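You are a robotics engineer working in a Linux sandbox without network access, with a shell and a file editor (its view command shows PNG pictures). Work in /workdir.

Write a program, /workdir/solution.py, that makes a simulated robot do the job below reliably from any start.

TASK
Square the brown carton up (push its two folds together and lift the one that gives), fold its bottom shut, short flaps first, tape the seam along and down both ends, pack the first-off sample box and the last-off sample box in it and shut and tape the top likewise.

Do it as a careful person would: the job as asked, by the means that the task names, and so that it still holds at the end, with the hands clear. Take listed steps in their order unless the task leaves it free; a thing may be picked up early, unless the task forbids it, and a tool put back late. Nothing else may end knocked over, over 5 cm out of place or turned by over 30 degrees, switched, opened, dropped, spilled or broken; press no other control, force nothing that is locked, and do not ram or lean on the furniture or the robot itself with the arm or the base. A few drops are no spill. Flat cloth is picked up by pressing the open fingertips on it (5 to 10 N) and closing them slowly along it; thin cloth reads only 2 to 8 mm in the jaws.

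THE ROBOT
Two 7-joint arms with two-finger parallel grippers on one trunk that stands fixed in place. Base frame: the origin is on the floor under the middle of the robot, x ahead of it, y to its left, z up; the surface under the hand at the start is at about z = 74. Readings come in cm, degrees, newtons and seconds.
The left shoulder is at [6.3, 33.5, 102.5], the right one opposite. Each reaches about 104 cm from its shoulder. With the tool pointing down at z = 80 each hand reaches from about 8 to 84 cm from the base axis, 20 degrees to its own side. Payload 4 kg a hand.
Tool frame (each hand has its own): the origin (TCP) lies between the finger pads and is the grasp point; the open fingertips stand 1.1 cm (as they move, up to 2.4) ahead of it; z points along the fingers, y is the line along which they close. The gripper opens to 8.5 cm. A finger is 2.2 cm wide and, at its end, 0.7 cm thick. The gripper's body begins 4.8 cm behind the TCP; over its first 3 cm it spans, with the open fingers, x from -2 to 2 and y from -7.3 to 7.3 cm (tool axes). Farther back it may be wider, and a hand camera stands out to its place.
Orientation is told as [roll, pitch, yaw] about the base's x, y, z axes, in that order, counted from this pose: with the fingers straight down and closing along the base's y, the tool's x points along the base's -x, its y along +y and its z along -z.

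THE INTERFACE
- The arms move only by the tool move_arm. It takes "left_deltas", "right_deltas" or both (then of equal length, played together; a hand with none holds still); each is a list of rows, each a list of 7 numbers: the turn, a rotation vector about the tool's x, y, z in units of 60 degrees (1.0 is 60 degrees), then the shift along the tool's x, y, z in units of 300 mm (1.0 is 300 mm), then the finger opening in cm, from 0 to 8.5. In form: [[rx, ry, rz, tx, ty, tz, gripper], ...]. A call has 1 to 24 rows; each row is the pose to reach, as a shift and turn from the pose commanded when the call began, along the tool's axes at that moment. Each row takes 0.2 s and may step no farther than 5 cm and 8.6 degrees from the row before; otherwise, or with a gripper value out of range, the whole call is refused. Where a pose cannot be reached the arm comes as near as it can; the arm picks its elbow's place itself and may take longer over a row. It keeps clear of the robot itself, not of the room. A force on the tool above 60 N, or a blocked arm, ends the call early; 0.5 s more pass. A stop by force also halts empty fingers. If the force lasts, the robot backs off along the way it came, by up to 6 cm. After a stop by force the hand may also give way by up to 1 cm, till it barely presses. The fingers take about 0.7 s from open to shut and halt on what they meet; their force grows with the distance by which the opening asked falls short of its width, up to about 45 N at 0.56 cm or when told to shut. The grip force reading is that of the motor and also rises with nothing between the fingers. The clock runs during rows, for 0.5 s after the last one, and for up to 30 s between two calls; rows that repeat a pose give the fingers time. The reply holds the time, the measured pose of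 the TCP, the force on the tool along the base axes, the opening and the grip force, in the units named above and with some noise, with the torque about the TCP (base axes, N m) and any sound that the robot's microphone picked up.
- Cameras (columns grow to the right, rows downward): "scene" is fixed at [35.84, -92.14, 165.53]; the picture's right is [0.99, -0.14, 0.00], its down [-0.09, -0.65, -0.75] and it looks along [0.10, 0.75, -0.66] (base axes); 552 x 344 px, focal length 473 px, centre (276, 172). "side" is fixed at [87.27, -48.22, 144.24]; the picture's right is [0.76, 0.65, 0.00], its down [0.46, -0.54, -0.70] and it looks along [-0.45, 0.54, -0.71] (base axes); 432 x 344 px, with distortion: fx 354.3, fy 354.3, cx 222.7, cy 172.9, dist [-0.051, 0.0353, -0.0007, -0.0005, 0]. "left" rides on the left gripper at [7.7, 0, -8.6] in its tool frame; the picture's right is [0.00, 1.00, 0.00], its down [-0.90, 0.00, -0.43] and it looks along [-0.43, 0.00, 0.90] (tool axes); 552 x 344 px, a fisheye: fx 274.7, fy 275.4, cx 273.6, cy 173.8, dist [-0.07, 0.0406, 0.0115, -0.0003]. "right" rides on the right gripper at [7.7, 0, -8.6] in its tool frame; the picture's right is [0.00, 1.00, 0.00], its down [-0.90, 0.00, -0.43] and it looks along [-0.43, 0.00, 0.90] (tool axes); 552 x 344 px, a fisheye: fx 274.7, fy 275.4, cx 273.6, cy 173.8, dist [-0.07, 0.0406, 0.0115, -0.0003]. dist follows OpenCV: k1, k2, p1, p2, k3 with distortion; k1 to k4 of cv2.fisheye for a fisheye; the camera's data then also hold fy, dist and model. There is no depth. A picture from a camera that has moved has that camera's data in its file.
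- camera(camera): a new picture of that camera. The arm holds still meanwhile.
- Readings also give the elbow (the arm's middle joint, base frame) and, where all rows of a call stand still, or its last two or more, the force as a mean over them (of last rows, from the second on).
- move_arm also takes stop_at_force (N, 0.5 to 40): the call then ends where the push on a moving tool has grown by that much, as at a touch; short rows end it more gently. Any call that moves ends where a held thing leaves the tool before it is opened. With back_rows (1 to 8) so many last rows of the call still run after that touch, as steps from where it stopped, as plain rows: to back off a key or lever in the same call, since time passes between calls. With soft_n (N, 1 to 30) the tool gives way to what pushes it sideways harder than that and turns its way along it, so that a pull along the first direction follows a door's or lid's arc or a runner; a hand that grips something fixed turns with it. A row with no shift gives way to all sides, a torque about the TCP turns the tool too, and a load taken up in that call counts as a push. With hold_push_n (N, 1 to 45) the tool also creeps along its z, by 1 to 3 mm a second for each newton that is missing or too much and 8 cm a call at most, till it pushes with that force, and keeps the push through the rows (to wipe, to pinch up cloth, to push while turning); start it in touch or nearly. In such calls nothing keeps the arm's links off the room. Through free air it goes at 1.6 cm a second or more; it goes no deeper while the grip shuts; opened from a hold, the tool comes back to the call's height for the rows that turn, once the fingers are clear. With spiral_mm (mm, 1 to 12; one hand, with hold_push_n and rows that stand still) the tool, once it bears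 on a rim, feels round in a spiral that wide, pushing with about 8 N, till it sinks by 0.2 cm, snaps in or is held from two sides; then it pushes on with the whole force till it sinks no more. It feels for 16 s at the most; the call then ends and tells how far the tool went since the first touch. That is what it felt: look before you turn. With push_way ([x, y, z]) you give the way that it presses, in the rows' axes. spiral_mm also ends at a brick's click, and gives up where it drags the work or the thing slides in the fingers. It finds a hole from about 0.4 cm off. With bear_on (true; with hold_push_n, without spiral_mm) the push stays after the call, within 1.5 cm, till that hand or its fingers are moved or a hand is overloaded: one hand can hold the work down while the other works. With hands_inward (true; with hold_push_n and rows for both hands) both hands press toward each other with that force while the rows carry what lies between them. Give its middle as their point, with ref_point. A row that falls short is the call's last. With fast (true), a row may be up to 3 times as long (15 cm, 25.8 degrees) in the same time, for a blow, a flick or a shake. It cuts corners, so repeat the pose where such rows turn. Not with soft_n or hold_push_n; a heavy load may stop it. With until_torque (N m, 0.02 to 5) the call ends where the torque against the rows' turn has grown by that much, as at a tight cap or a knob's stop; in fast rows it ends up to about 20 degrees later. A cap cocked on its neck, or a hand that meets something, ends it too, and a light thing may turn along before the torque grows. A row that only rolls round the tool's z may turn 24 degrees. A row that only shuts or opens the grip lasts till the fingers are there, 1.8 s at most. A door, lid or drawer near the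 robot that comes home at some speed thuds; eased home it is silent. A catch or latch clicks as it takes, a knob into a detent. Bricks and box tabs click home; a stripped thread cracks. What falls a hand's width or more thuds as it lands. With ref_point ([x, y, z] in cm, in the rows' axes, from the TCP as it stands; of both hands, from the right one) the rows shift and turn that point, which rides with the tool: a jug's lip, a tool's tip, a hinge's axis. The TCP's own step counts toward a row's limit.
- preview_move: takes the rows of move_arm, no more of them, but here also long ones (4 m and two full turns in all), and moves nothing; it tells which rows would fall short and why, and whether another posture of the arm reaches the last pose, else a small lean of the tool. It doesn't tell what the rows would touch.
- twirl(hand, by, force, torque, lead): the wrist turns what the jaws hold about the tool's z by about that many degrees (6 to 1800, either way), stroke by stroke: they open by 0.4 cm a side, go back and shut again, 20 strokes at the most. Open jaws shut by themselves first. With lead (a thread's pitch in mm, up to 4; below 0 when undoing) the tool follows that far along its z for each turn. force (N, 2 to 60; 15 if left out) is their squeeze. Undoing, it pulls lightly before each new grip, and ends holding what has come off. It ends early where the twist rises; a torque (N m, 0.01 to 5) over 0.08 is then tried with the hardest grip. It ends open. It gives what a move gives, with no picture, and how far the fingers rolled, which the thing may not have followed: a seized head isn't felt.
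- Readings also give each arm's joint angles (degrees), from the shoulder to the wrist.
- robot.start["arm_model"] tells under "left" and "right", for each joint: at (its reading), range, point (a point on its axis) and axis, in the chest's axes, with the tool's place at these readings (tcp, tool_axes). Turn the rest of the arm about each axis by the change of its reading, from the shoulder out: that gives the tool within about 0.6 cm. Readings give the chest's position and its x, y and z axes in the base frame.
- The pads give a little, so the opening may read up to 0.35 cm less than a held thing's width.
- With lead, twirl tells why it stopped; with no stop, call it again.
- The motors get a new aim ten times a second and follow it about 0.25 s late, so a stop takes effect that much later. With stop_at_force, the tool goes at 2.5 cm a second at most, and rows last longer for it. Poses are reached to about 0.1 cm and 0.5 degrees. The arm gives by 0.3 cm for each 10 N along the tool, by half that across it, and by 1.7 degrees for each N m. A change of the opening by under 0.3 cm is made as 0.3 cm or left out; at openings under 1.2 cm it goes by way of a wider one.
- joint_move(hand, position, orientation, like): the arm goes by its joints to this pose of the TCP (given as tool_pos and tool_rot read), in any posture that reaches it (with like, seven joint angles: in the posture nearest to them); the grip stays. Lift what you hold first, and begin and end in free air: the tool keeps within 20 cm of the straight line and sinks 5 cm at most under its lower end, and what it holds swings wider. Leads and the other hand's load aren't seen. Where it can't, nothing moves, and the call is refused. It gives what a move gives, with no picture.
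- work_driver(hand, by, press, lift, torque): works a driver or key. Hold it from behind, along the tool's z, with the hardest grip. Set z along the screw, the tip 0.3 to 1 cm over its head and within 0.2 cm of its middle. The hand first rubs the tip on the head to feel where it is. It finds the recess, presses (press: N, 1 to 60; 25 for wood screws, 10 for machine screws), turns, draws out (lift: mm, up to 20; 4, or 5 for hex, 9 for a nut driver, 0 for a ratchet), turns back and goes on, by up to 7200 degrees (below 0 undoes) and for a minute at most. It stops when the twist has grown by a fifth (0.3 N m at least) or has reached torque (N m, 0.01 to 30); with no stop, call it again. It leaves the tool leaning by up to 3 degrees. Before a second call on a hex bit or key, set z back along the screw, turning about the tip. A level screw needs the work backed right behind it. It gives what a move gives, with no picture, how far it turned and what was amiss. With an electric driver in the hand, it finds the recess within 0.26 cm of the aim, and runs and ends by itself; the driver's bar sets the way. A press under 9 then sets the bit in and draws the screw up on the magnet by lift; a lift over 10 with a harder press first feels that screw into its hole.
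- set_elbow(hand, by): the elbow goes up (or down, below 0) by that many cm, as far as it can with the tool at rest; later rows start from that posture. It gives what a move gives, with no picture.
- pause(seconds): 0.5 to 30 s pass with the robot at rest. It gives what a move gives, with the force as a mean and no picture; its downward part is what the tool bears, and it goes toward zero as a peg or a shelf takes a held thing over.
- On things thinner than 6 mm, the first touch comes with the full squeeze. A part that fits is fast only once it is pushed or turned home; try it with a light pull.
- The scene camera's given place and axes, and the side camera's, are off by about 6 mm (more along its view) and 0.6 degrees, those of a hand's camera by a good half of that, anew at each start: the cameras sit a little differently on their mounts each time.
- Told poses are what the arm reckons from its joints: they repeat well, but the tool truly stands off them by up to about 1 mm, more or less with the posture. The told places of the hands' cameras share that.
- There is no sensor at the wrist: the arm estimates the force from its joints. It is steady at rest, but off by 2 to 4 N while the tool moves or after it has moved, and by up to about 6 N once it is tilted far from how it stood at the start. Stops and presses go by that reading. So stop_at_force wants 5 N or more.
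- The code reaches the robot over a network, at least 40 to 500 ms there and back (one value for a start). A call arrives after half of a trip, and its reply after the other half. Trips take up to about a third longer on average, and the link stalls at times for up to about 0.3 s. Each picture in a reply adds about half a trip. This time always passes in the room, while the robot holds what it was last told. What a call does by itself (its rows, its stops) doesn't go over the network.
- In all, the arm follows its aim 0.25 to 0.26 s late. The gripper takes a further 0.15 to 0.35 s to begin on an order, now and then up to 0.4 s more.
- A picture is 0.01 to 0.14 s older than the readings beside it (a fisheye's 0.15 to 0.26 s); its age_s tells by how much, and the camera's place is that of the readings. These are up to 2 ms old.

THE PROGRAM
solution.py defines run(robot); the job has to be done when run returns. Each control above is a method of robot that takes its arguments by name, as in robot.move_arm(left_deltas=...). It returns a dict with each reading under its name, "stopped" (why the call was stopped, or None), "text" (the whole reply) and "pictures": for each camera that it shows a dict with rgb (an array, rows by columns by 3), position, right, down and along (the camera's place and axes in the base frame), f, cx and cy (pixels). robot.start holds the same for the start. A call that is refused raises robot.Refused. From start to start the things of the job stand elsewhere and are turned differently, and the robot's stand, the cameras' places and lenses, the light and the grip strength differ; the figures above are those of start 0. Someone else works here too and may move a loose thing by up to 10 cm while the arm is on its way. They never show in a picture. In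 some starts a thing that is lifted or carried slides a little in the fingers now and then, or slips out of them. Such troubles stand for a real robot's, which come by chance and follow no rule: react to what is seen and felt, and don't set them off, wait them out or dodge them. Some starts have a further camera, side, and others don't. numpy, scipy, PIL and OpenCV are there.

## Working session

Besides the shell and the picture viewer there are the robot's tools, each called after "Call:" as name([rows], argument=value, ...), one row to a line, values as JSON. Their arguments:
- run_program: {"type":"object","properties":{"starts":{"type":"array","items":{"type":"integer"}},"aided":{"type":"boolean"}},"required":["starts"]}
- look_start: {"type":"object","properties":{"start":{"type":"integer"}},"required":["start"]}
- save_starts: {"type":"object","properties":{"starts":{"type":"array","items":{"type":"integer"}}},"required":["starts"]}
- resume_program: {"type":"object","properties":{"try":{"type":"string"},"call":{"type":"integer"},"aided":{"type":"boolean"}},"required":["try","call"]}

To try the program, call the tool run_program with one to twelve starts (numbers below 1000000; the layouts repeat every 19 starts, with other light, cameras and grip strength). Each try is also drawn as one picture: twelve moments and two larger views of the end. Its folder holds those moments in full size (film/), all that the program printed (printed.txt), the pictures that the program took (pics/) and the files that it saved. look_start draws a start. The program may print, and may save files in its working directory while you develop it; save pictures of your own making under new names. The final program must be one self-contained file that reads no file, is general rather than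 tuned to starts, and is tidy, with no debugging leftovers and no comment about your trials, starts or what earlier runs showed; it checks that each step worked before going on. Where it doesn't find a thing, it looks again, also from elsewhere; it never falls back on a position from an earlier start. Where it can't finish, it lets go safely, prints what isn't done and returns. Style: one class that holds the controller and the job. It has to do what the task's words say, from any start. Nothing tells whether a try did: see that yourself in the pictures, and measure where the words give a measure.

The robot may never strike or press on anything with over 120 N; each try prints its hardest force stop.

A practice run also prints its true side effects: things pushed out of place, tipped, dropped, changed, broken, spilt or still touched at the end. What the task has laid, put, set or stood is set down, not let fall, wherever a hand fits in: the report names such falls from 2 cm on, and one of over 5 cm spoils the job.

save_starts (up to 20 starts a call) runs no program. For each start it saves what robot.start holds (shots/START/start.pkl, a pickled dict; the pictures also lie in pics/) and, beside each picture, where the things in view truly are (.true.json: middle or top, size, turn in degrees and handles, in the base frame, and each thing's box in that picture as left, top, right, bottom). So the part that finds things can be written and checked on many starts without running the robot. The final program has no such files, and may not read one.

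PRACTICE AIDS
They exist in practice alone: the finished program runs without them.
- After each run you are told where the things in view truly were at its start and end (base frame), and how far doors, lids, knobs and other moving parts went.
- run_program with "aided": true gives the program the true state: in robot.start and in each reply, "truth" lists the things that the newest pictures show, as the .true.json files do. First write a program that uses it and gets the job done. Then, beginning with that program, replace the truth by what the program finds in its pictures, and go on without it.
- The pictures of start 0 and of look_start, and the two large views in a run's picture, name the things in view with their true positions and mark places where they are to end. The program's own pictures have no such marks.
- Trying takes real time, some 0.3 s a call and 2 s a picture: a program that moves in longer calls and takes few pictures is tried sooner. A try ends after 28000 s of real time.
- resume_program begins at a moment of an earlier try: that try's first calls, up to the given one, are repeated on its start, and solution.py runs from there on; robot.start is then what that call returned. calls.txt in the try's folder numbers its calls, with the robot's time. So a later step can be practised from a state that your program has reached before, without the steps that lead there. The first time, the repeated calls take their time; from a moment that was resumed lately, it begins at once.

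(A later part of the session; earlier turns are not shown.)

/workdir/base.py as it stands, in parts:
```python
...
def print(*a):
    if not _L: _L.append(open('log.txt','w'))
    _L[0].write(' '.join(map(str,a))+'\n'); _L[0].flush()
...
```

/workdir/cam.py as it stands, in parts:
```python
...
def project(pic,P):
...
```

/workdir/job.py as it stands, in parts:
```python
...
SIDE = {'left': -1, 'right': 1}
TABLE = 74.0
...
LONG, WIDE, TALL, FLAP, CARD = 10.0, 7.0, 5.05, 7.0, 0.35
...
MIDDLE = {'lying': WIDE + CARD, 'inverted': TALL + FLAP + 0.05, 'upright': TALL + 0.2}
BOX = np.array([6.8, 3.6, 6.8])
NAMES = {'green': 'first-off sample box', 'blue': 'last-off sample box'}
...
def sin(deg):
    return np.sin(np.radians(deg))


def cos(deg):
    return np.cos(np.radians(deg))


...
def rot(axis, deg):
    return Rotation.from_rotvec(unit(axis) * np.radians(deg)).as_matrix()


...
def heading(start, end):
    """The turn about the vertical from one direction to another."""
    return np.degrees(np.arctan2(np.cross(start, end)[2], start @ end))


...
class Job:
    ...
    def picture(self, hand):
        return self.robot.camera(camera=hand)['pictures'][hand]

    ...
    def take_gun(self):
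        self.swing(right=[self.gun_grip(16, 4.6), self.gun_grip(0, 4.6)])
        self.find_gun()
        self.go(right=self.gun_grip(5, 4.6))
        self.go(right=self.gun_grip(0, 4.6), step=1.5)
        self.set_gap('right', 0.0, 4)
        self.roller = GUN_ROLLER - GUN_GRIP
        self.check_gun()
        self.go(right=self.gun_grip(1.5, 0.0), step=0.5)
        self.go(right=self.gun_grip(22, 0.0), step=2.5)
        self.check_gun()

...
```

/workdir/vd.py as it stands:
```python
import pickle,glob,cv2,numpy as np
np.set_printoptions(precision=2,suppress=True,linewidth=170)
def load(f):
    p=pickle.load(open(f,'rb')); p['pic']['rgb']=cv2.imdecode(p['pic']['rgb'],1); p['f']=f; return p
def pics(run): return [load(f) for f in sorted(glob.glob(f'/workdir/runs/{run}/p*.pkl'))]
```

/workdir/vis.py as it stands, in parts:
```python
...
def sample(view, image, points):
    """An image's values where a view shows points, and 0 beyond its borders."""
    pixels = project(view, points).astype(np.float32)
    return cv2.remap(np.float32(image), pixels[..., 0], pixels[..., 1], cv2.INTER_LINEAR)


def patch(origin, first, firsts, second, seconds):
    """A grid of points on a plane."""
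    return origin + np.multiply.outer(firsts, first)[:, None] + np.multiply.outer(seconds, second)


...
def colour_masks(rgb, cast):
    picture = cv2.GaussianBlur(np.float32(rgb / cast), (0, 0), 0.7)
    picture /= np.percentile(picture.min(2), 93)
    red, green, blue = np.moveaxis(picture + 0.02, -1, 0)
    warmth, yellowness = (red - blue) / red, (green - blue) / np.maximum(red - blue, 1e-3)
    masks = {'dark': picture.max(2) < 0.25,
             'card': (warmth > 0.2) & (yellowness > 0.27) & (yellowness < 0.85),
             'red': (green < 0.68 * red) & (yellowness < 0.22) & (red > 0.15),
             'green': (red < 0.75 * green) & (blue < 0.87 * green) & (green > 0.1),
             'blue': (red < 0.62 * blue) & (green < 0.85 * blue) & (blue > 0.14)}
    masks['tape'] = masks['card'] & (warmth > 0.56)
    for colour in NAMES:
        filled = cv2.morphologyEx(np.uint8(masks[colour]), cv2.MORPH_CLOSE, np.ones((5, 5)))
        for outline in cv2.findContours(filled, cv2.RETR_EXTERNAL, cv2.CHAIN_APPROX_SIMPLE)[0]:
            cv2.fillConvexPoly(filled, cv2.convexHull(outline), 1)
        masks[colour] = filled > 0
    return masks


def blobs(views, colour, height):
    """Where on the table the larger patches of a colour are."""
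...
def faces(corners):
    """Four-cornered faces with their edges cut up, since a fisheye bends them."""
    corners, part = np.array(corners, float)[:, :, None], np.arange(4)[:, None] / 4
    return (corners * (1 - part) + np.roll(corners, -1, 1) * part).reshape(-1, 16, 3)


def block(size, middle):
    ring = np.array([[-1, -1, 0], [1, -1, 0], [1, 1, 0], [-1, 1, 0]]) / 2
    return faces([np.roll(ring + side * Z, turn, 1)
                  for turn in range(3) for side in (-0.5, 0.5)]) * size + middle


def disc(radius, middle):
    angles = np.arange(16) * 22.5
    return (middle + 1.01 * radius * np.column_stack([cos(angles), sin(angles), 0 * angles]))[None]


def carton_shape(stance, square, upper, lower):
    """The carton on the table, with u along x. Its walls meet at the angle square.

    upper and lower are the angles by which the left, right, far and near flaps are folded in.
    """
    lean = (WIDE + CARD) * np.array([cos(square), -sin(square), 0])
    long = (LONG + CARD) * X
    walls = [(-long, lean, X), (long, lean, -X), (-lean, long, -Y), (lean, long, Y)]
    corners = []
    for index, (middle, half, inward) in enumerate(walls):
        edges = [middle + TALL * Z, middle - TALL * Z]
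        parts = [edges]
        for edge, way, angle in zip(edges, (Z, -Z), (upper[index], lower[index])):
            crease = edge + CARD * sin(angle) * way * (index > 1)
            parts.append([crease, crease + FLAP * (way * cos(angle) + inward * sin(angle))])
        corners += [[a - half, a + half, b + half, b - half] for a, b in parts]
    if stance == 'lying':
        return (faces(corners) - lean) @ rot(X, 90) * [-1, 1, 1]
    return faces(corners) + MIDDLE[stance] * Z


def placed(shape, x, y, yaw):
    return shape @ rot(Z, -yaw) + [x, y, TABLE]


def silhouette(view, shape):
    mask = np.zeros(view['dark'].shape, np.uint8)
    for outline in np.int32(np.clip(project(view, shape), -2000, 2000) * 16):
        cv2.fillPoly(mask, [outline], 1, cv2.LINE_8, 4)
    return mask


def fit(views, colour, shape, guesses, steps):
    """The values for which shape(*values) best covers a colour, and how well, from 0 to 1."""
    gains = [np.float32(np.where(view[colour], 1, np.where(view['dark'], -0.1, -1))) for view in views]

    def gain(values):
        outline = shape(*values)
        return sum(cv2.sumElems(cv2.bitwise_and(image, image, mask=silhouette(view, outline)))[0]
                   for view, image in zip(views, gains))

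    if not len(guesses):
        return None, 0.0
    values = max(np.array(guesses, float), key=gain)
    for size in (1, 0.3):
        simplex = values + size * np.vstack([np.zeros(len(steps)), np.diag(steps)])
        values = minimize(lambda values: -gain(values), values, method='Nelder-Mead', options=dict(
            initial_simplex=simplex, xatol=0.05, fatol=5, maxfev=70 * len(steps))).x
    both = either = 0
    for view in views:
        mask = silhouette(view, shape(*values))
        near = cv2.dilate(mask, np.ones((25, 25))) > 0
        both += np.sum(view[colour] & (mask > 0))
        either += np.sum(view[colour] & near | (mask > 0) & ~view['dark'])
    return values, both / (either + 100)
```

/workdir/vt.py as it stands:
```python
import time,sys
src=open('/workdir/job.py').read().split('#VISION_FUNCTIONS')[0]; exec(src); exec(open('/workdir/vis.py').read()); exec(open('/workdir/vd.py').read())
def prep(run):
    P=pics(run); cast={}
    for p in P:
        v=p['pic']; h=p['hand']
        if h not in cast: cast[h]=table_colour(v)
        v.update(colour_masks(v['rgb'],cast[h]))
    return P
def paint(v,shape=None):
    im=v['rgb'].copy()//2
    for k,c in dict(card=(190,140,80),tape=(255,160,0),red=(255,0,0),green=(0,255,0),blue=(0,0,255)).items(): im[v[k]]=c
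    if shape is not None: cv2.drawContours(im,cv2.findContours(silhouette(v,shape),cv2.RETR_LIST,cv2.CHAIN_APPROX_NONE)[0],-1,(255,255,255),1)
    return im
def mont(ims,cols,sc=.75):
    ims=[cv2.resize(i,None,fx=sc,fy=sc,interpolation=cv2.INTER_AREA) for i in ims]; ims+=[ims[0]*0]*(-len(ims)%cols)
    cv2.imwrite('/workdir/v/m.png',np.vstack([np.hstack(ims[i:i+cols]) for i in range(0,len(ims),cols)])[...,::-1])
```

View /workdir/v/m.png

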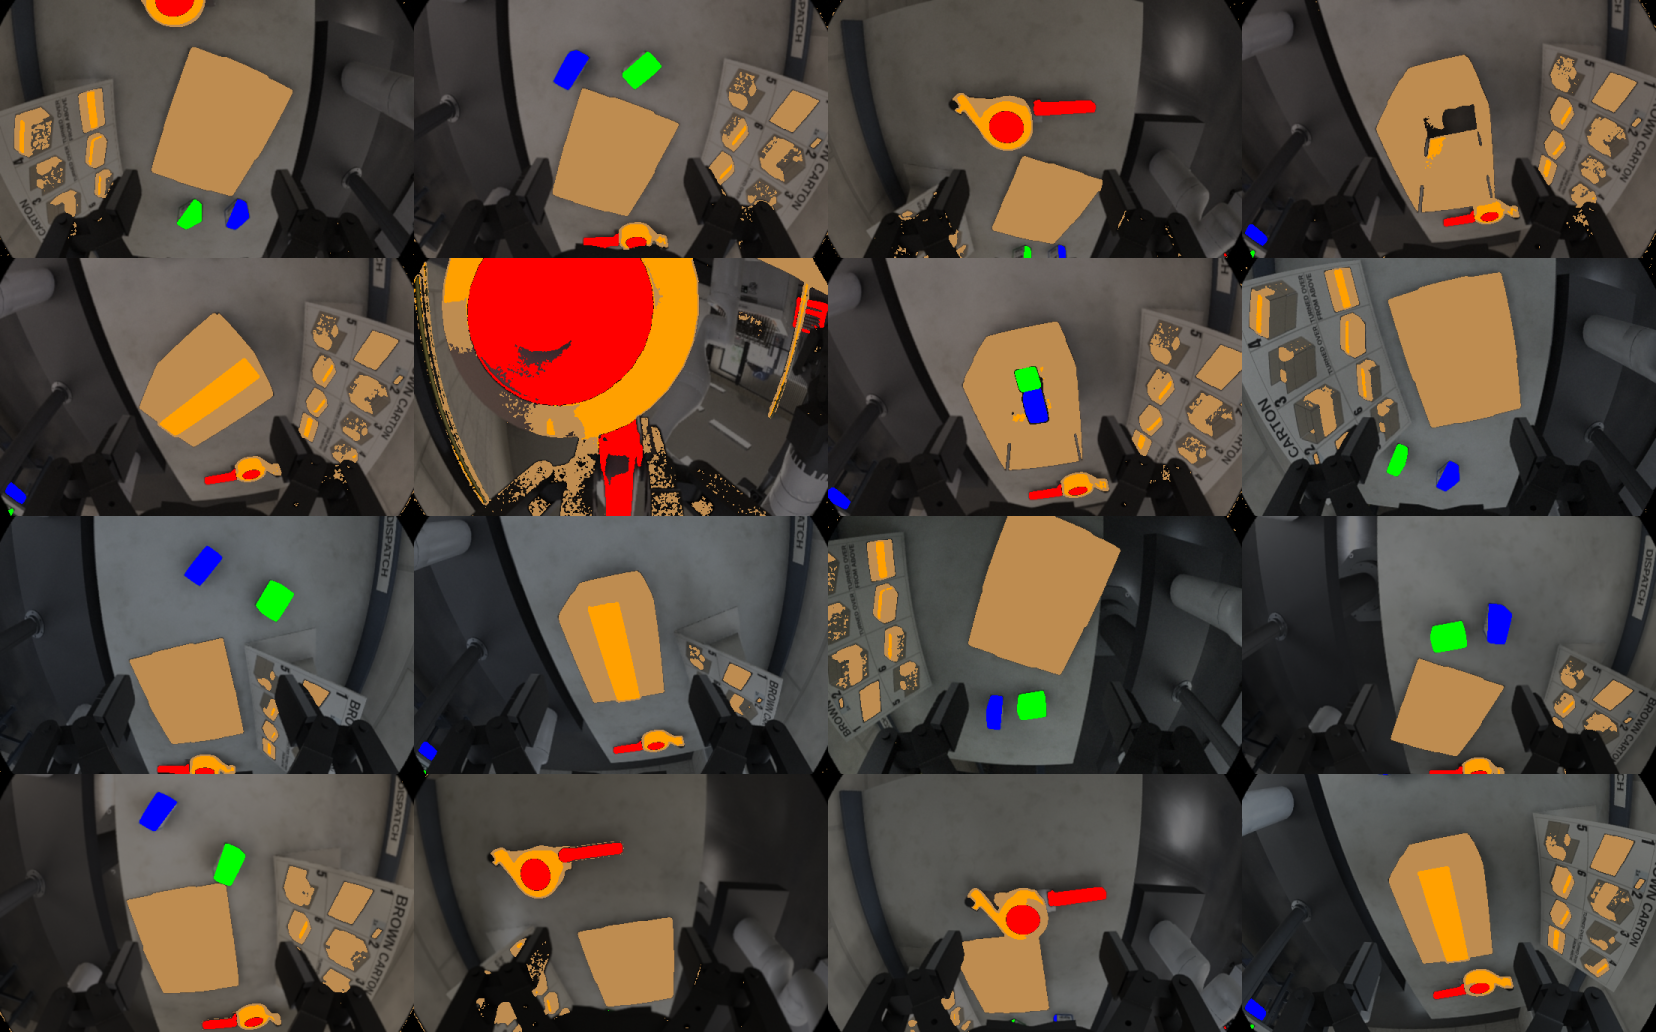

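```bash
cd /workdir && python3 - <<'E'
s=open('vis.py').read()
s=s.replace("""    masks = {'dark': picture.max(2) < 0.25,
             'card': (warmth > 0.2) & (yellowness > 0.27) & (yellowness < 0.85),""","""    masks = {'dark': picture.max(2) < 0.25,
             'card': (warmth > 0.2) & (yellowness > 0.27) & (yellowness < 0.85) & (red > 0.27),""")
open('vis.py','w').write(s)
E
cat > v1.py <<'E'
exec(open('vt.py').read())
FLAT=block([34.2,24.1,0.7],0.35*Z)
GUN=np.vstack([block([13.05,2.1,3.4],[-8.82,-1.76,2.9]),disc(3.75,[3.7,.95,5.5])])
STAND=block(BOX,BOX[2]/2*Z); LIE=block(BOX[[0,2,1]],BOX[1]/2*Z)
def locate(V,c,shape,h,turns,off=np.zeros(3)):
    G=[(*(np.array(b)-(rot(Z,y)@off)[:2]),y) for b in blobs(V,c,h) for y in turns]
    return fit(V,c,lambda *v:placed(shape,*v),G,[1.5,1.5,12])
def err(v,t,m,off=0):
    if v is None: return 'None'
    c=np.array(t['centre'])+off*rot(Z,t['yaw'])@X
    return '%.2f %.2f %.1f'%(*(v[:2]-c[:2]),(v[2]-t['yaw']+m/2)%m-m/2)
if __name__=='__main__':
  for s in sys.argv[1:]:
    P=prep(f'031_start{s}'); V=[p['pic'] for p in P[:4]]; T=P[3]['truth']; t=time.time()
    o=[]
    for n,c,sh,h,tu,m,off,o2 in (('brown carton','card',FLAT,.5,range(0,180,30),180,7,np.zeros(3)),('red tape gun','red',GUN,5.5,range(0,360,30),360,0,np.array([3.7,.95,0])),('first-off sample box','green',STAND,5,range(0,180,45),180,0,np.zeros(3)),('last-off sample box','blue',STAND,5,range(0,180,45),180,0,np.zeros(3))):
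        v,q=locate(V,c,sh,h,tu,o2); o.append('%s %s q%.2f'%(c,err(v,T[n],m,off) if n in T else v,q))
    print(s,'survey',' | '.join(o),'%.1fs'%(time.time()-t)); o=[]
    for i,p in enumerate(P):
        T=p['truth']; V=[p['pic']]
        if 'find_box' in p['who']:
            a=p['state']['aim']['left'][0]; c=min(NAMES,key=lambda c:np.linalg.norm((T[NAMES[c]]['centre']-a)[:2]))
            v,q=locate(V,c,STAND,5,range(0,180,45)); v2,q2=locate(V,c,LIE,3,(0,45)); o.append('%s %s q%.2f/%.2f t%d'%(c[0],err(v,T[NAMES[c]],180),q,q2,T[NAMES[c]]['tilt']))
        if 'find_gun' in p['who']:
            v,q=locate(V,'red',GUN,5.5,range(0,360,30),np.array([3.7,.95,0])); o.append('gun %s q%.2f'%(err(v,T['red tape gun'],360),q))
        if 'view_carton' in p['who'] and p['hand']=='right' and p['state']['stance']=='flat':
            v,q=locate([p['pic'],P[i-1]['pic']],'card',FLAT,.5,range(0,180,30)); o.append('flat %s q%.2f'%(err(v,T['brown carton'],180,7),q))
    print('    ',' | '.join(o))
E
nproc; for s in 0 1 5 7 10 12 16 18; do python3 v1.py $s > /tmp/o$s & done; wait; cat /tmp/o{0,1,5,7,10,12,16,18}
```

```text
2
0 survey card -0.34 0.25 -0.3 q0.93 | red -0.20 -0.15 0.6 q0.81 | green -0.44 0.72 1.6 q0.81 | blue -0.22 0.72 1.0 q0.66 24.6s
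     b 0.10 0.20 1.0 q0.91/0.60 t0 | g 0.13 0.51 -0.7 q0.92/0.60 t0 | flat -0.34 -0.04 -0.4 q0.95 | flat -4.26 8.36 7.3 q0.96 | flat -8.69 16.19 15.3 q0.97 | flat -13.77 23.88 18.6 q0.95
1 survey card -0.37 -0.16 0.9 q0.94 | red 0.16 0.23 1.8 q0.75 | green -0.09 0.46 6.0 q0.64 | blue -0.43 0.18 1.8 q0.73 30.2s
     b -0.32 0.14 -0.5 q0.94/0.61 t0 | g 0.42 0.05 -0.0 q0.95/0.62 t0 | flat -0.16 -0.16 1.2 q0.89 | flat -0.02 0.09 1.7 q0.89
5 survey card 0.33 -0.50 0.2 q0.93 | red 0.18 -0.23 0.4 q0.82 | green 0.13 0.06 -2.2 q0.78 | blue 0.48 -0.15 4.0 q0.83 28.2s
     g 0.10 -0.33 0.7 q0.96/0.61 t0 | flat 0.28 -0.51 -0.8 q0.95 | flat 0.30 -0.32 0.1 q0.96
7 survey card -0.12 0.59 -0.3 q0.96 | red -0.26 0.57 -0.6 q0.84 | green -0.17 0.33 5.3 q0.72 | blue -0.12 0.51 4.8 q0.75 25.8s
     b 0.09 0.32 -1.4 q0.92/0.60 t0 | b 0.05 0.24 1.2 q0.90/0.61 t0 | b 0.11 0.32 -0.6 q0.92/0.61 t0 | g 0.17 0.31 0.5 q0.91/0.60 t0 | flat -0.03 0.57 -0.7 q0.96 | flat -0.12 0.47 0.0 q0.96 | gun -0.70 -0.05 0.2 q0.91 | g 0.22 0.07 -0.4 q0.93/0.60 t0 | b 0.38 0.10 -2.8 q0.88/0.60 t0 | gun -0.69 -0.07 -0.9 q0.91
10 survey card 0.21 -0.57 0.4 q0.95 | red 0.03 -0.61 -0.9 q0.77 | green 0.39 -0.25 6.6 q0.80 | blue 0.20 0.15 3.5 q0.81 25.7s
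     b 0.17 -0.26 -0.8 q0.95/0.61 t0 | g 0.25 -0.14 -0.1 q0.95/0.61 t0 | flat 0.19 -0.40 -0.3 q0.96 | flat 0.19 -0.32 -0.0 q0.96 | gun 7.31 0.76 145.9 q0.84
12 survey card -0.10 0.02 0.7 q0.96 | red -0.01 -0.11 -0.3 q0.86 | green 0.07 0.55 2.1 q0.84 | blue -0.16 0.56 3.0 q0.82 27.6s
     b 0.22 0.37 0.1 q0.97/0.62 t0 | g 0.09 0.53 0.2 q0.95/0.62 t0 | flat -0.03 0.09 0.0 q0.97 | flat 0.05 0.33 0.6 q0.97 | gun 0.03 0.26 -0.5 q0.90 | g 0.54 0.08 0.5 q0.96/0.62 t0 | b 0.49 0.16 -1.1 q0.96/0.62 t0 | gun 0.01 0.30 0.3 q0.90
16 survey card 0.05 -0.60 -0.1 q0.94 | red -0.08 -0.61 -0.3 q0.86 | green 0.11 -0.41 -0.4 q0.81 | blue -0.02 -0.44 1.9 q0.73 25.3s
     g 0.29 -0.34 -0.6 q0.96/0.61 t0 | b 0.36 -0.28 -0.6 q0.95/0.61 t0 | flat -0.08 -0.44 -0.5 q0.96 | flat 0.10 -0.29 -0.0 q0.97 | gun 7.40 0.64 142.9 q0.92 | g 0.45 -0.19 -0.8 q0.96/0.61 t0 | b -0.03 0.05 -0.4 q0.93/0.61 t0 | gun 7.41 0.68 142.9 q0.92
18 survey card -0.19 -0.07 -0.1 q0.95 | red 0.01 0.06 0.6 q0.85 | green -0.21 -0.19 -3.2 q0.78 | blue -0.23 -0.27 -0.7 q0.81 26.3s
     
```

```bash
cd /workdir && python3 - <<'E'
exec(open('vt.py').read())
ims=[]
for s in (10,16):
    P=prep(f'031_start{s}')
    p=[p for p in P if 'find_gun' in p['who']][0]; v=p['pic']
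    ims+=[v['rgb'],paint(v)]
    print(v['rgb'][140:230:15,275],v['rgb'][140:230:15,200])
mont(ims,2,1)
E
```

```text
[[154  71  65]
 [155  77  71]
 [159  84  78]
 [163  90  83]
 [165  94  87]
 [165  91  84]] [[176 167 154]
 [177 169 155]
 [176 168 154]
 [176 167 153]
 [179 171 158]
 [ 94  90  85]]
[[165  61  55]
 [167  62  58]
 [168  64  59]
 [169  65  61]
 [168  67  63]
 [174  74  69]] [[194 192 183]
 [198 195 187]
 [200 198 189]
 [203 201 193]
 [198 196 188]
 [113 114 114]]
```

View /workdir/v/m.png

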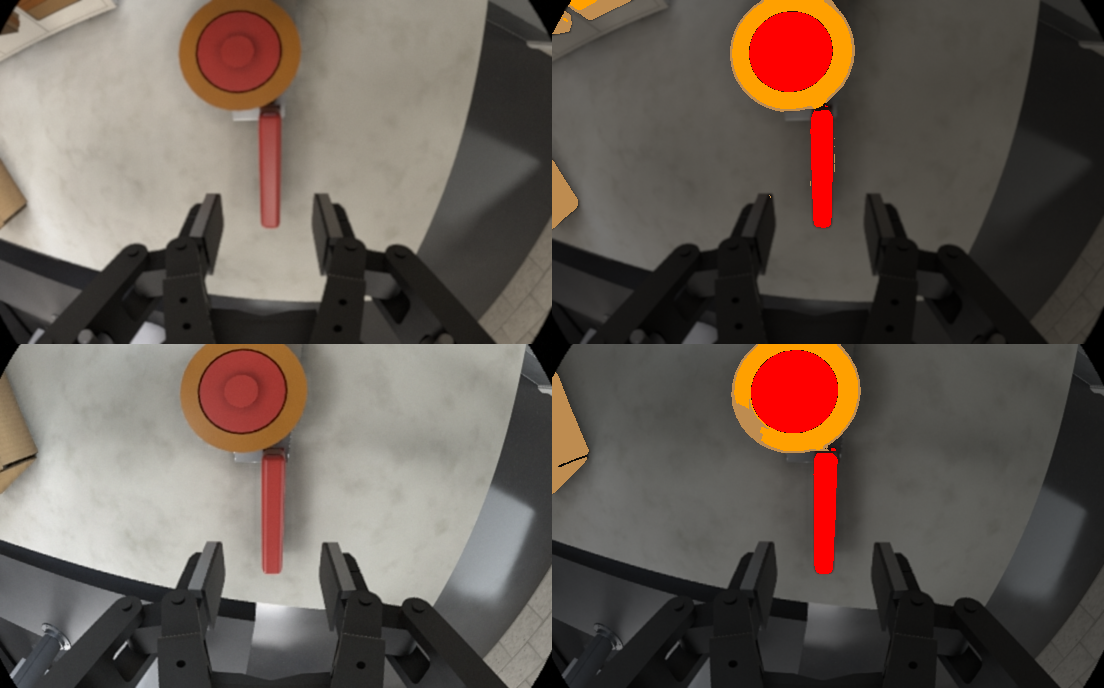

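```bash
cd /workdir && cat > v2.py <<'E'
exec(open('vt.py').read())
from scipy.spatial.transform import Rotation
LOC={'front bottom flap':(0,-5.05,-7),'front top flap':(0,5.05,-7),'back bottom flap':(0,-5.05,7),'back top flap':(0,5.05,7),
 'left bottom flap':(-10,-4.7,0),'left top flap':(-10,4.7,0),'right bottom flap':(10,-4.7,0),'right top flap':(10,4.7,0),'right wall':(10,0,-7),'back wall':(10,0,7),'left wall':(-10,0,7)}
def true(T,seen):
    A=[];P=[]
    for n,l in LOC.items():
        if 'brown carton '+n in seen: A.append(l); P.append(T['brown carton '+n]['pivot'])
    A=np.array(A,float); P=np.array(P); M=Rotation.align_vectors(P-P.mean(0),A-A.mean(0))[0].as_matrix(); return P.mean(0)-M@A.mean(0),M
ims=[]
for s in sys.argv[1:]:
    P=prep(f'031_start{s}')
    for i,p in enumerate(P):
        st=p['state']
        if 'view_carton' in p['who'] and p['hand']=='right' and st['stance']!='flat':
            V=[P[i-1]['pic'],p['pic']]; T=p['truth']; o,M=true(T,p['seen']); t=time.time()
            up,lo=('bottom','top') if st['stance']=='inverted' else ('top','bottom')
            ex=lambda f:[f[0],f[0],f[1],f[2]]
            shape=lambda x,y,yaw,w,*f:placed(carton_shape(st['stance'],w,f,ex(st['flaps'][lo])),x,y,yaw)
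            v,q=fit(V,'card',shape,[[*st['at'][:2],heading(X,st['u']),89,*ex(st['flaps'][up])]],[1.5,1.5,8,8,15,15,15,15])
            g=lambda n:('%.0f'%T['brown carton '+n]['now'] if 'brown carton '+n in T else '-')
            print(s,p['f'][-14:-10],st['stance'][:3],'%.2f %.2f %.1f'%(*(v[:2]-o[:2]),(v[2]-heading(X,M[:,0])+90)%180-90),'W%.0f/%s'%(v[3],g('right wall')),v[4:].round(),[g(n+' '+up+' flap') for n in('left','right','front','back')],'q%.2f %.1fs'%(q,time.time()-t))
            ims.append(paint(V[i%4//2],shape(*v)))
mont(ims[:16],4,.7)
E
python3 v2.py 7 | tr -d "'"
```

```text
7 p081 lyi 0.41 0.65 31.2 W102/84 [-14.  93. -96. -35.] [-0, -0, 0, 0] q0.67 2.3s
7 p094 inv 0.07 0.51 -0.5 W84/92 [5. 9. 2. 1.] [0, -0, 0, 0] q0.90 2.1s
7 p103 inv -0.04 0.26 0.1 W89/90 [64. 70.  2.  2.] [66, 67, 0, 0] q0.91 1.9s
7 p120 inv 0.02 0.56 0.9 W87/90 [87. 85. 58. 44.] [86, 87, 41, 51] q0.93 1.9s
7 p131 inv -0.05 0.48 0.4 W94/90 [93. 91. 53. 42.] [86, 87, 41, 49] q0.95 1.9s
7 p178 inv -0.01 0.48 0.6 W94/90 [ 93.  92. 102. 103.] [90, 90, 90, 90] q0.96 1.7s
7 p189 inv 0.01 0.56 1.1 W87/90 [ 86.  89.  98. 100.] [90, 90, 90, 90] q0.94 1.5s
7 p201 lyi 2.81 -0.94 20.6 W89/90 [ 19.  53. -86. -30.] [-0, -0, 0, 2] q0.68 1.6s
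7 p213 upr 0.06 0.52 0.2 W86/90 [6. 9. 2. 2.] [-0, -0, 0, 2] q0.94 1.6s
7 p231 upr 0.07 0.50 0.0 W86/90 [ 3. 11.  3.  2.] [-0, -0, 0, 1] q0.90 1.8s
7 p249 upr -0.08 0.49 0.4 W87/90 [2. 9. 1. 4.] [-0, -0, 0, 1] q0.85 1.6s
7 p258 upr -0.06 0.54 -0.6 W88/90 [71. 64.  2.  4.] [62, 62, 0, 1] q0.88 1.5s
7 p275 upr -0.07 0.55 0.5 W87/90 [89. 93. 53. 45.] [87, 86, 49, 40] q0.92 1.4s
7 p286 upr -0.03 0.49 -0.4 W93/90 [93. 91. 53. 47.] [87, 86, 49, 40] q0.94 1.5s
7 p334 upr -0.13 0.40 0.2 W92/90 [ 94.  88.  95. 100.] [90, 90, 90, 90] q0.94 1.5s
```

View /workdir/v/m.png

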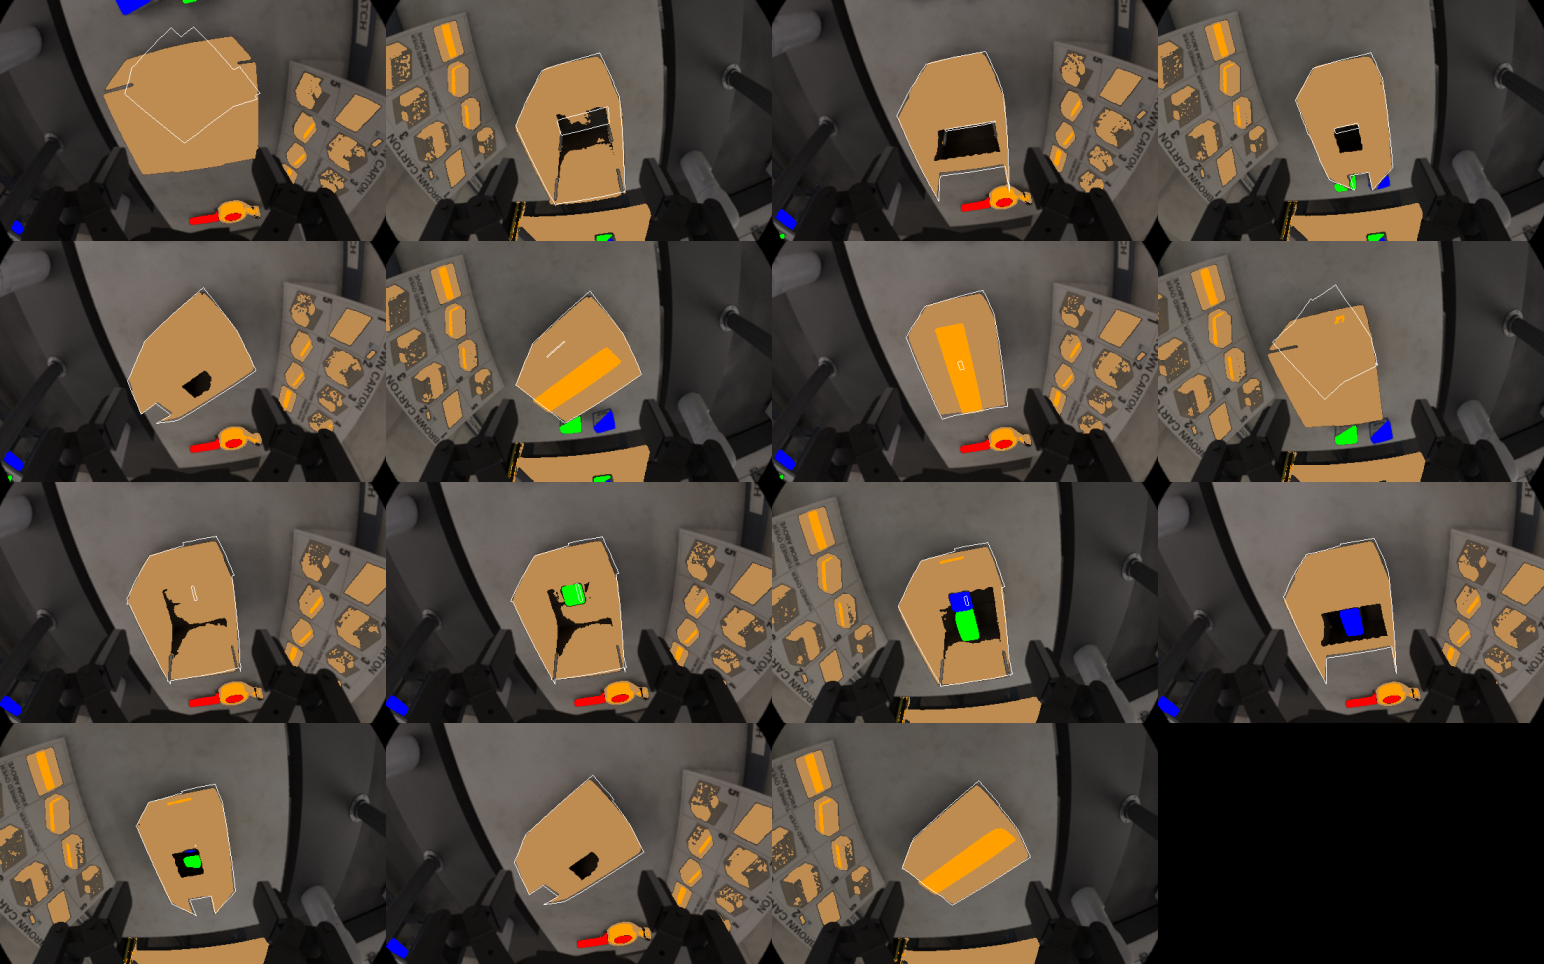

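```bash
cd /workdir && python3 - <<'E'
s=open('vis.py').read()
s=s.replace("""        return (faces(corners) - lean) @ rot(X, 90) * [-1, 1, 1]""","""        return faces(corners) @ rot(X, 90) + MIDDLE[stance] * sin(square) * Z""")
s=s.replace("""    lean = (WIDE + CARD) * np.array([cos(square), -sin(square), 0])
    long = (LONG + CARD) * X""","""    lean = (WIDE + CARD / 2) * np.array([cos(square), -sin(square), 0])
    long = (LONG + CARD / 2) * X""")
s=s.replace("""    masks = {'dark': picture.max(2) < 0.25,
             'card'""","""    masks = {'card'""")
s=s.replace("""        masks[colour] = filled > 0
    return masks""","""        masks[colour] = filled > 0
    masks['plain'] = (picture.max(2) > 0.25) & ~np.any(list(masks.values()), 0)
    return masks""")
s=s.replace("view['dark'].shape","view['plain'].shape")
s=s.replace("np.where(view['dark'], -0.1, -1)","np.where(view['plain'], -1, -0.15)").replace("(mask > 0) & ~view['dark']","(mask > 0) & view['plain']")
open('vis.py','w').write(s)
E
(python3 v2.py 7 5 > /tmp/a &  python3 v2.py 16 12 > /tmp/b; wait); cat /tmp/a /tmp/b | tr -d "'" | cut -c1-110
```

```text
7 p081 lyi -0.14 0.60 0.6 W84/84 [ 7. -1. -1. -8.] [-0, -0, 0, 0] q0.96 2.2s
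7 p094 inv -0.05 0.52 -0.3 W87/92 [ 2.  6. -0.  1.] [0, -0, 0, 0] q0.92 1.8s
7 p103 inv -0.03 0.46 -0.0 W90/90 [66. 67.  0.  0.] [66, 67, 0, 0] q0.93 1.6s
7 p120 inv -0.01 0.59 0.6 W88/90 [85. 87. 55. 43.] [86, 87, 41, 51] q0.96 2.0s
7 p131 inv -0.08 0.54 -0.5 W92/90 [91. 96. 51. 42.] [86, 87, 41, 49] q0.97 2.1s
7 p178 inv -0.03 0.62 0.4 W92/90 [94. 87. 91. 95.] [90, 90, 90, 90] q0.97 2.1s
7 p189 inv 0.09 0.58 -0.3 W90/90 [89. 87. 99. 97.] [90, 90, 90, 90] q0.97 1.6s
7 p201 lyi 0.31 0.60 -0.2 W91/90 [10.  2.  4.  2.] [-0, -0, 0, 2] q0.96 1.8s
7 p213 upr -0.05 0.43 -0.3 W89/90 [3. 7. 1. 1.] [-0, -0, 0, 2] q0.96 1.7s
7 p231 upr -0.05 0.50 0.2 W89/90 [ 2.  9. -0.  2.] [-0, -0, 0, 1] q0.95 2.1s
7 p249 upr 0.06 0.52 0.2 W89/90 [3. 8. 1. 1.] [-0, -0, 0, 1] q0.94 2.2s
7 p258 upr 0.04 0.59 -0.2 W89/90 [67. 73.  2.  1.] [62, 62, 0, 1] q0.94 2.0s
7 p275 upr 0.02 0.49 -0.1 W89/90 [91. 90. 52. 43.] [87, 86, 49, 40] q0.96 1.7s
7 p286 upr -0.03 0.52 -0.9 W91/90 [91. 96. 50. 45.] [87, 86, 49, 40] q0.96 1.9s
7 p334 upr -0.04 0.51 -0.3 W90/90 [ 99.  92.  91. 103.] [90, 90, 90, 90] q0.96 1.6s
5 p054 lyi 0.55 -0.07 -1.0 W36/30 [ 19.   9.  15. 110.] [0, -0, 0, 0] q0.93 2.7s
16 p071 lyi -0.00 -0.36 -0.6 W84/84 [-1. -0.  5. -3.] [-0, -0, 0, 0] q0.97 1.7s
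16 p084 inv 0.21 -0.33 -0.9 W88/92 [ 1. -0.  1. -2.] [-0, -0, 0, 0] q0.93 1.9s
16 p093 inv 0.07 -0.32 -0.4 W90/90 [67. 71. -0. -1.] [67, 66, 0, 0] q0.94 2.1s
16 p110 inv -0.03 -0.36 -0.3 W91/89 [87. 89. 53. 42.] [86, 87, 40, 51] q0.96 2.1s
16 p121 inv -0.01 -0.34 0.2 W91/90 [97. 94. 52. 41.] [86, 87, 40, 49] q0.97 2.0s
16 p169 inv 0.00 -0.29 -0.1 W91/90 [ 92.  92.  97. 104.] [90, 90, 90, 90] q0.97 1.8s
16 p180 inv 0.01 -0.27 -0.2 W89/90 [ 86.  91. 102. 100.] [90, 90, 90, 90] q0.98 1.6s
16 p192 lyi 0.26 -0.44 -0.3 W89/90 [5. 2. 6. 3.] [-0, -0, 1, 1] q0.98 2.0s
16 p204 upr 0.11 -0.30 -0.4 W90/90 [6. 1. 1. 0.] [-0, -0, 1, 1] q0.95 1.9s
16 p222 upr 0.07 -0.26 -0.3 W90/90 [6. 1. 1. 0.] [-0, -0, 1, 1] q0.95 1.7s
16 p242 upr 0.06 -0.33 -0.2 W90/90 [6. 2. 1. 0.] [-0, -0, 1, 1] q0.94 1.7s
16 p251 upr 0.04 -0.34 -0.6 W90/90 [67. 66.  1.  1.] [62, 62, 1, 1] q0.95 1.7s
16 p270 upr -0.00 -0.28 -0.7 W90/90 [95. 97. 53. 41.] [87, 86, 50, 40] q0.97 1.6s
16 p281 upr -0.01 -0.29 -0.5 W90/90 [91. 95. 52. 42.] [87, 86, 49, 40] q0.96 1.5s
16 p327 upr -0.03 -0.30 -0.6 W90/90 [ 92.  97. 102. 104.] [90, 90, 90, 90] q0.97 1.3s
12 p069 lyi 0.03 0.48 -0.3 W84/85 [-1. -5. -0. -2.] [-0, -0, 0, 0] q0.95 1.7s
12 p082 inv 0.19 0.57 0.3 W89/92 [ 1. -0.  1. -2.] [0, -0, 0, 0] q0.91 1.9s
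12 p091 inv -0.01 0.37 0.3 W92/90 [65. 67. -1.  0.] [66, 66, 0, 0] q0.92 1.9s
12 p108 inv -0.01 0.33 0.1 W93/89 [86. 91. 57. 41.] [86, 87, 40, 51] q0.95 1.9s
12 p119 inv -0.05 0.43 -1.2 W89/90 [97. 96. 50. 45.] [86, 87, 39, 49] q0.95 1.9s
12 p168 inv -0.03 0.49 -0.2 W89/90 [92. 91. 97. 92.] [90, 90, 90, 90] q0.95 1.8s
12 p179 inv 0.05 0.29 -0.2 W93/90 [ 88.  89. 100. 100.] [90, 90, 90, 90] q0.96 1.5s
12 p191 lyi 0.20 0.23 0.7 W88/90 [ 1. -3. 11.  3.] [-0, -0, 1, 1] q0.95 1.8s
12 p202 upr 0.05 0.31 0.1 W91/90 [9. 5. 0. 1.] [-0, -0, 1, 1] q0.96 1.8s
12 p220 upr 0.09 0.29 0.2 W91/90 [10.  5.  1.  0.] [-0, -0, 1, 1] q0.95 2.1s
12 p242 upr -0.00 0.27 0.2 W90/90 [10.  5.  0.  0.] [0, -0, 1, 1] q0.95 2.0s
12 p251 upr 0.09 0.27 0.1 W90/90 [63. 70.  1. -0.] [62, 62, 1, 1] q0.93 1.9s
12 p269 upr -0.02 0.39 0.3 W91/90 [88. 93. 55. 41.] [87, 86, 50, 40] q0.94 1.8s
12 p281 upr -0.13 0.40 -0.3 W90/90 [96. 97. 54. 42.] [87, 86, 49, 40] q0.93 1.7s
12 p347 upr 0.01 0.47 -1.0 W89/90 [ 96.  99. 117.  93.] [87, 87, 51, 52] q0.91 1.6s
```

```bash
cd /workdir && ls runs/031_start10 | grep -v -E 'pkl|\.pk$'; for f in runs/031_start10/*.txt runs/031_start10/*.json; do case $f in *log.txt|*calls.txt) ;; *) echo $f; head -c 900 $f;; esac; done; cat > v3.py <<'E'
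exec(open('v1.py').read().split("if __name__")[0])
for s in (0,1,5,7,10,12,16,18):
    P=prep(f'031_start{s}')[:4]; V=[p['pic'] for p in P]; T=P[3]['truth']
    c,_=locate(V,'card',FLAT,.5,range(0,180,30)); g=T['red tape gun']; g=[*g['centre'][:2],g['yaw']]
    known=np.vstack([placed(block([36,26,1],.5*Z),*c),placed(block([20,15,6],[6,0,3]),*g)])
    xs=np.arange(48,75,.5); G=patch(TABLE*Z,X,xs,Y,np.arange(-28,16,.5)); o=[]
    for v in V:
        m=cv2.morphologyEx(np.uint8(v['card']&(silhouette(v,known)==0)),cv2.MORPH_OPEN,np.ones((5,5)))
        r=(sample(v,m,G)>.5).sum(1)>1; o.append(xs[r][0] if r.any() else 99)
    e=None
    if 'leaflet' in T:
        t=T['leaflet']; a=rot(Z,t['yaw'])@X; Q=[t['centre']+k*a-9.65*np.cross(Z,a) for k in np.linspace(-21,21,22)]; e=min(p[0] for p in Q if -28<p[1]<16)
    print(s,o,e)
E
python3 v3.py
```

```text
calls.txt
film
film.png
log.txt
pics
printed.txt
solution.py
runs/031_start10/printed.txt
runs/031_start10/*.json
0 [np.float64(69.5), 99, np.float64(72.5), np.float64(74.0)] 66.47384705392344
1 [np.float64(71.5), np.float64(71.5), np.float64(72.0), np.float64(73.0)] 67.98496920655788
5 [np.float64(69.5), np.float64(70.0), np.float64(70.0), np.float64(70.0)] 65.78496920655788
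7 [np.float64(69.5), np.float64(70.0), np.float64(71.0), 99] 66.58764686134256
10 [np.float64(64.5), np.float64(64.0), np.float64(64.5), np.float64(64.5)] 60.0203087768226
12 [np.float64(61.0), np.float64(59.0), np.float64(59.5), np.float64(59.0)] 54.17335673360131
16 [np.float64(73.0), np.float64(73.0), np.float64(71.0), np.float64(73.5)] 66.25645056571383
18 [99, 99, 99, 99] Nonehead: cannot open 'runs/031_start10/*.json' for reading: No such file or directory
```

```bash
cd /workdir && python3 - <<'E'
exec(open('vt.py').read())
from cam import ortho
ims=[]
for s,n in ((10,'last-off sample box'),(1,'first-off sample box'),(7,'first-off sample box')):
    P=prep(f'031_start{s}'); k=0
    for p in P:
        t=p['truth'].get(n)
        if not t or (s!=7 and t['tilt']<50): continue
        px=project(p['pic'],np.array(t['centre'])).astype(int)
        if 45<px[0]<505 and 45<px[1]<260 and k<5:
            k+=1; ims.append(cv2.resize(p['pic']['rgb'][px[1]-45:px[1]+45,px[0]-45:px[0]+45],None,fx=3.5,fy=3.5,interpolation=cv2.INTER_CUBIC))
mont(ims,5,1)
E
```

```text
(no output)
```

View /workdir/v/m.png

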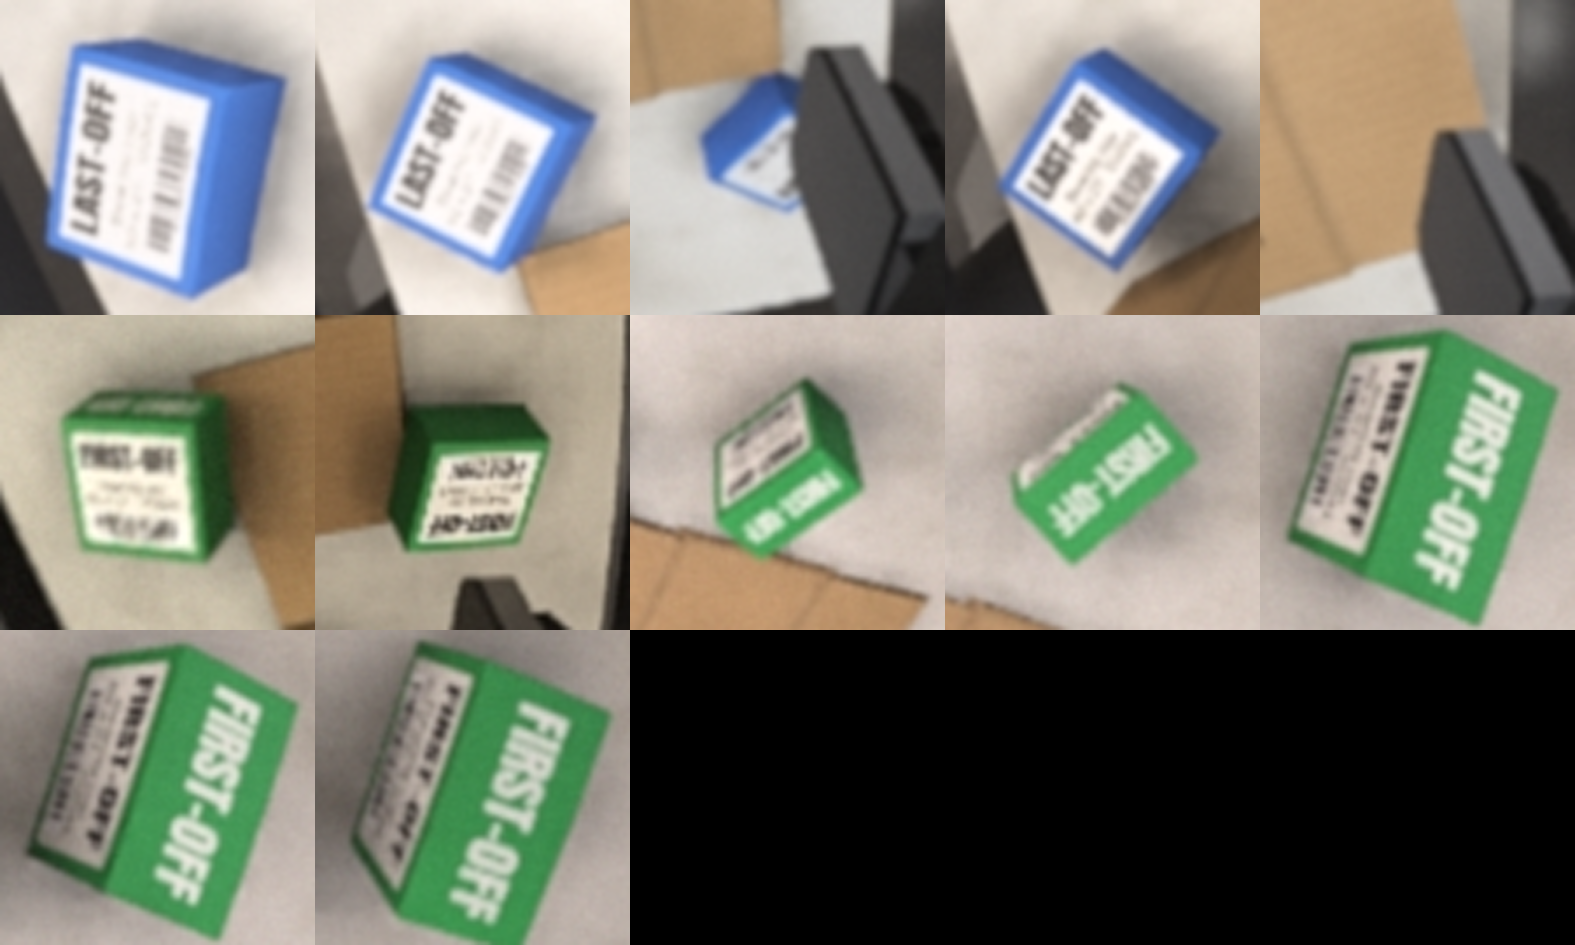

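```bash
cd /workdir && cat > v4.py <<'E'
exec(open('vt.py').read())
ims=[]
for s in (7,16,12):
    P=prep(f'031_start{s}'); o=[]
    for i,p in enumerate(P):
        st=p['state']; v=p['pic']
        if 'check_gun' in p['who']:
            n=p['now']; R=Rotation.from_euler('xyz',n['right_tool_rot'],degrees=True).as_matrix()*[-1,1,-1]; t=np.array(n['right_tool_pos'])
            w=dict(v,plain=~v['red'])
            x,q=fit([w],'red',lambda *c:t+disc(3.75,c)@R.T,[[7.9,-2.7,-1.8]],[.5,.5,.5]); o.append('%s q%.2f'%(x,q))
        if 'view_carton' in p['who'] and st['stance'] in('inverted','upright') and st['flaps']['bottom' if st['stance']=='inverted' else 'top']==[90,90,90]:
            u=st['u']; n=np.cross(Z,u); sd=SIDE[p['hand']]; rim=st['at']+(MIDDLE[st['stance']]+TALL)*Z
            G=patch(rim+sd*10.35*u,Z,np.arange(2,-11,-.06),n,np.arange(-8,8,.06))
            ims.append(np.uint8(np.hstack([sample(v,v['rgb'],G)])))
    print(s,' | '.join(o))
mont(ims,6,1)
E
python3 v4.py; grep -h 'take_box\|park_boxes' runs/031_start{7,10,1,16}/log.txt | grep -o 'g[23]\.[0-9]*' | sort | uniq -c | tr '\n' ' '
```

```text
7 [ 7.21 -2.69 -1.62] q0.99 | [ 7.29 -2.62 -1.66] q0.99 | [ 7.32 -2.56 -1.57] q0.95 | [ 7.36 -2.63 -1.67] q0.99 | [ 7.34 -2.62 -1.62] q0.99 | [ 7.45 -2.5  -1.58] q0.99
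16 [ 8.18 -2.69 -1.56] q0.99 | [ 8.21 -2.73 -1.49] q0.93 | [ 8.17 -2.78 -1.42] q0.99 | [ 8.17 -2.74 -1.54] q0.98 | [ 8.27 -2.76 -1.38] q0.93 | [ 8.29 -2.65 -1.38] q0.99
12 [ 7.84 -3.05 -1.3 ] q0.99 | [ 7.9  -3.05 -1.2 ] q0.99 | [ 7.81 -3.   -1.09] q0.98 | [ 7.84 -3.1  -1.23] q0.99 | [ 7.89 -3.1  -1.04] q0.99 | [ 7.81 -3.05 -0.95] q0.98
      4 g3.28       1 g3.31       4 g3.32      13 g3.59       6 g3.60      19 g3.61       1 g3.96       1 g3.97 
```

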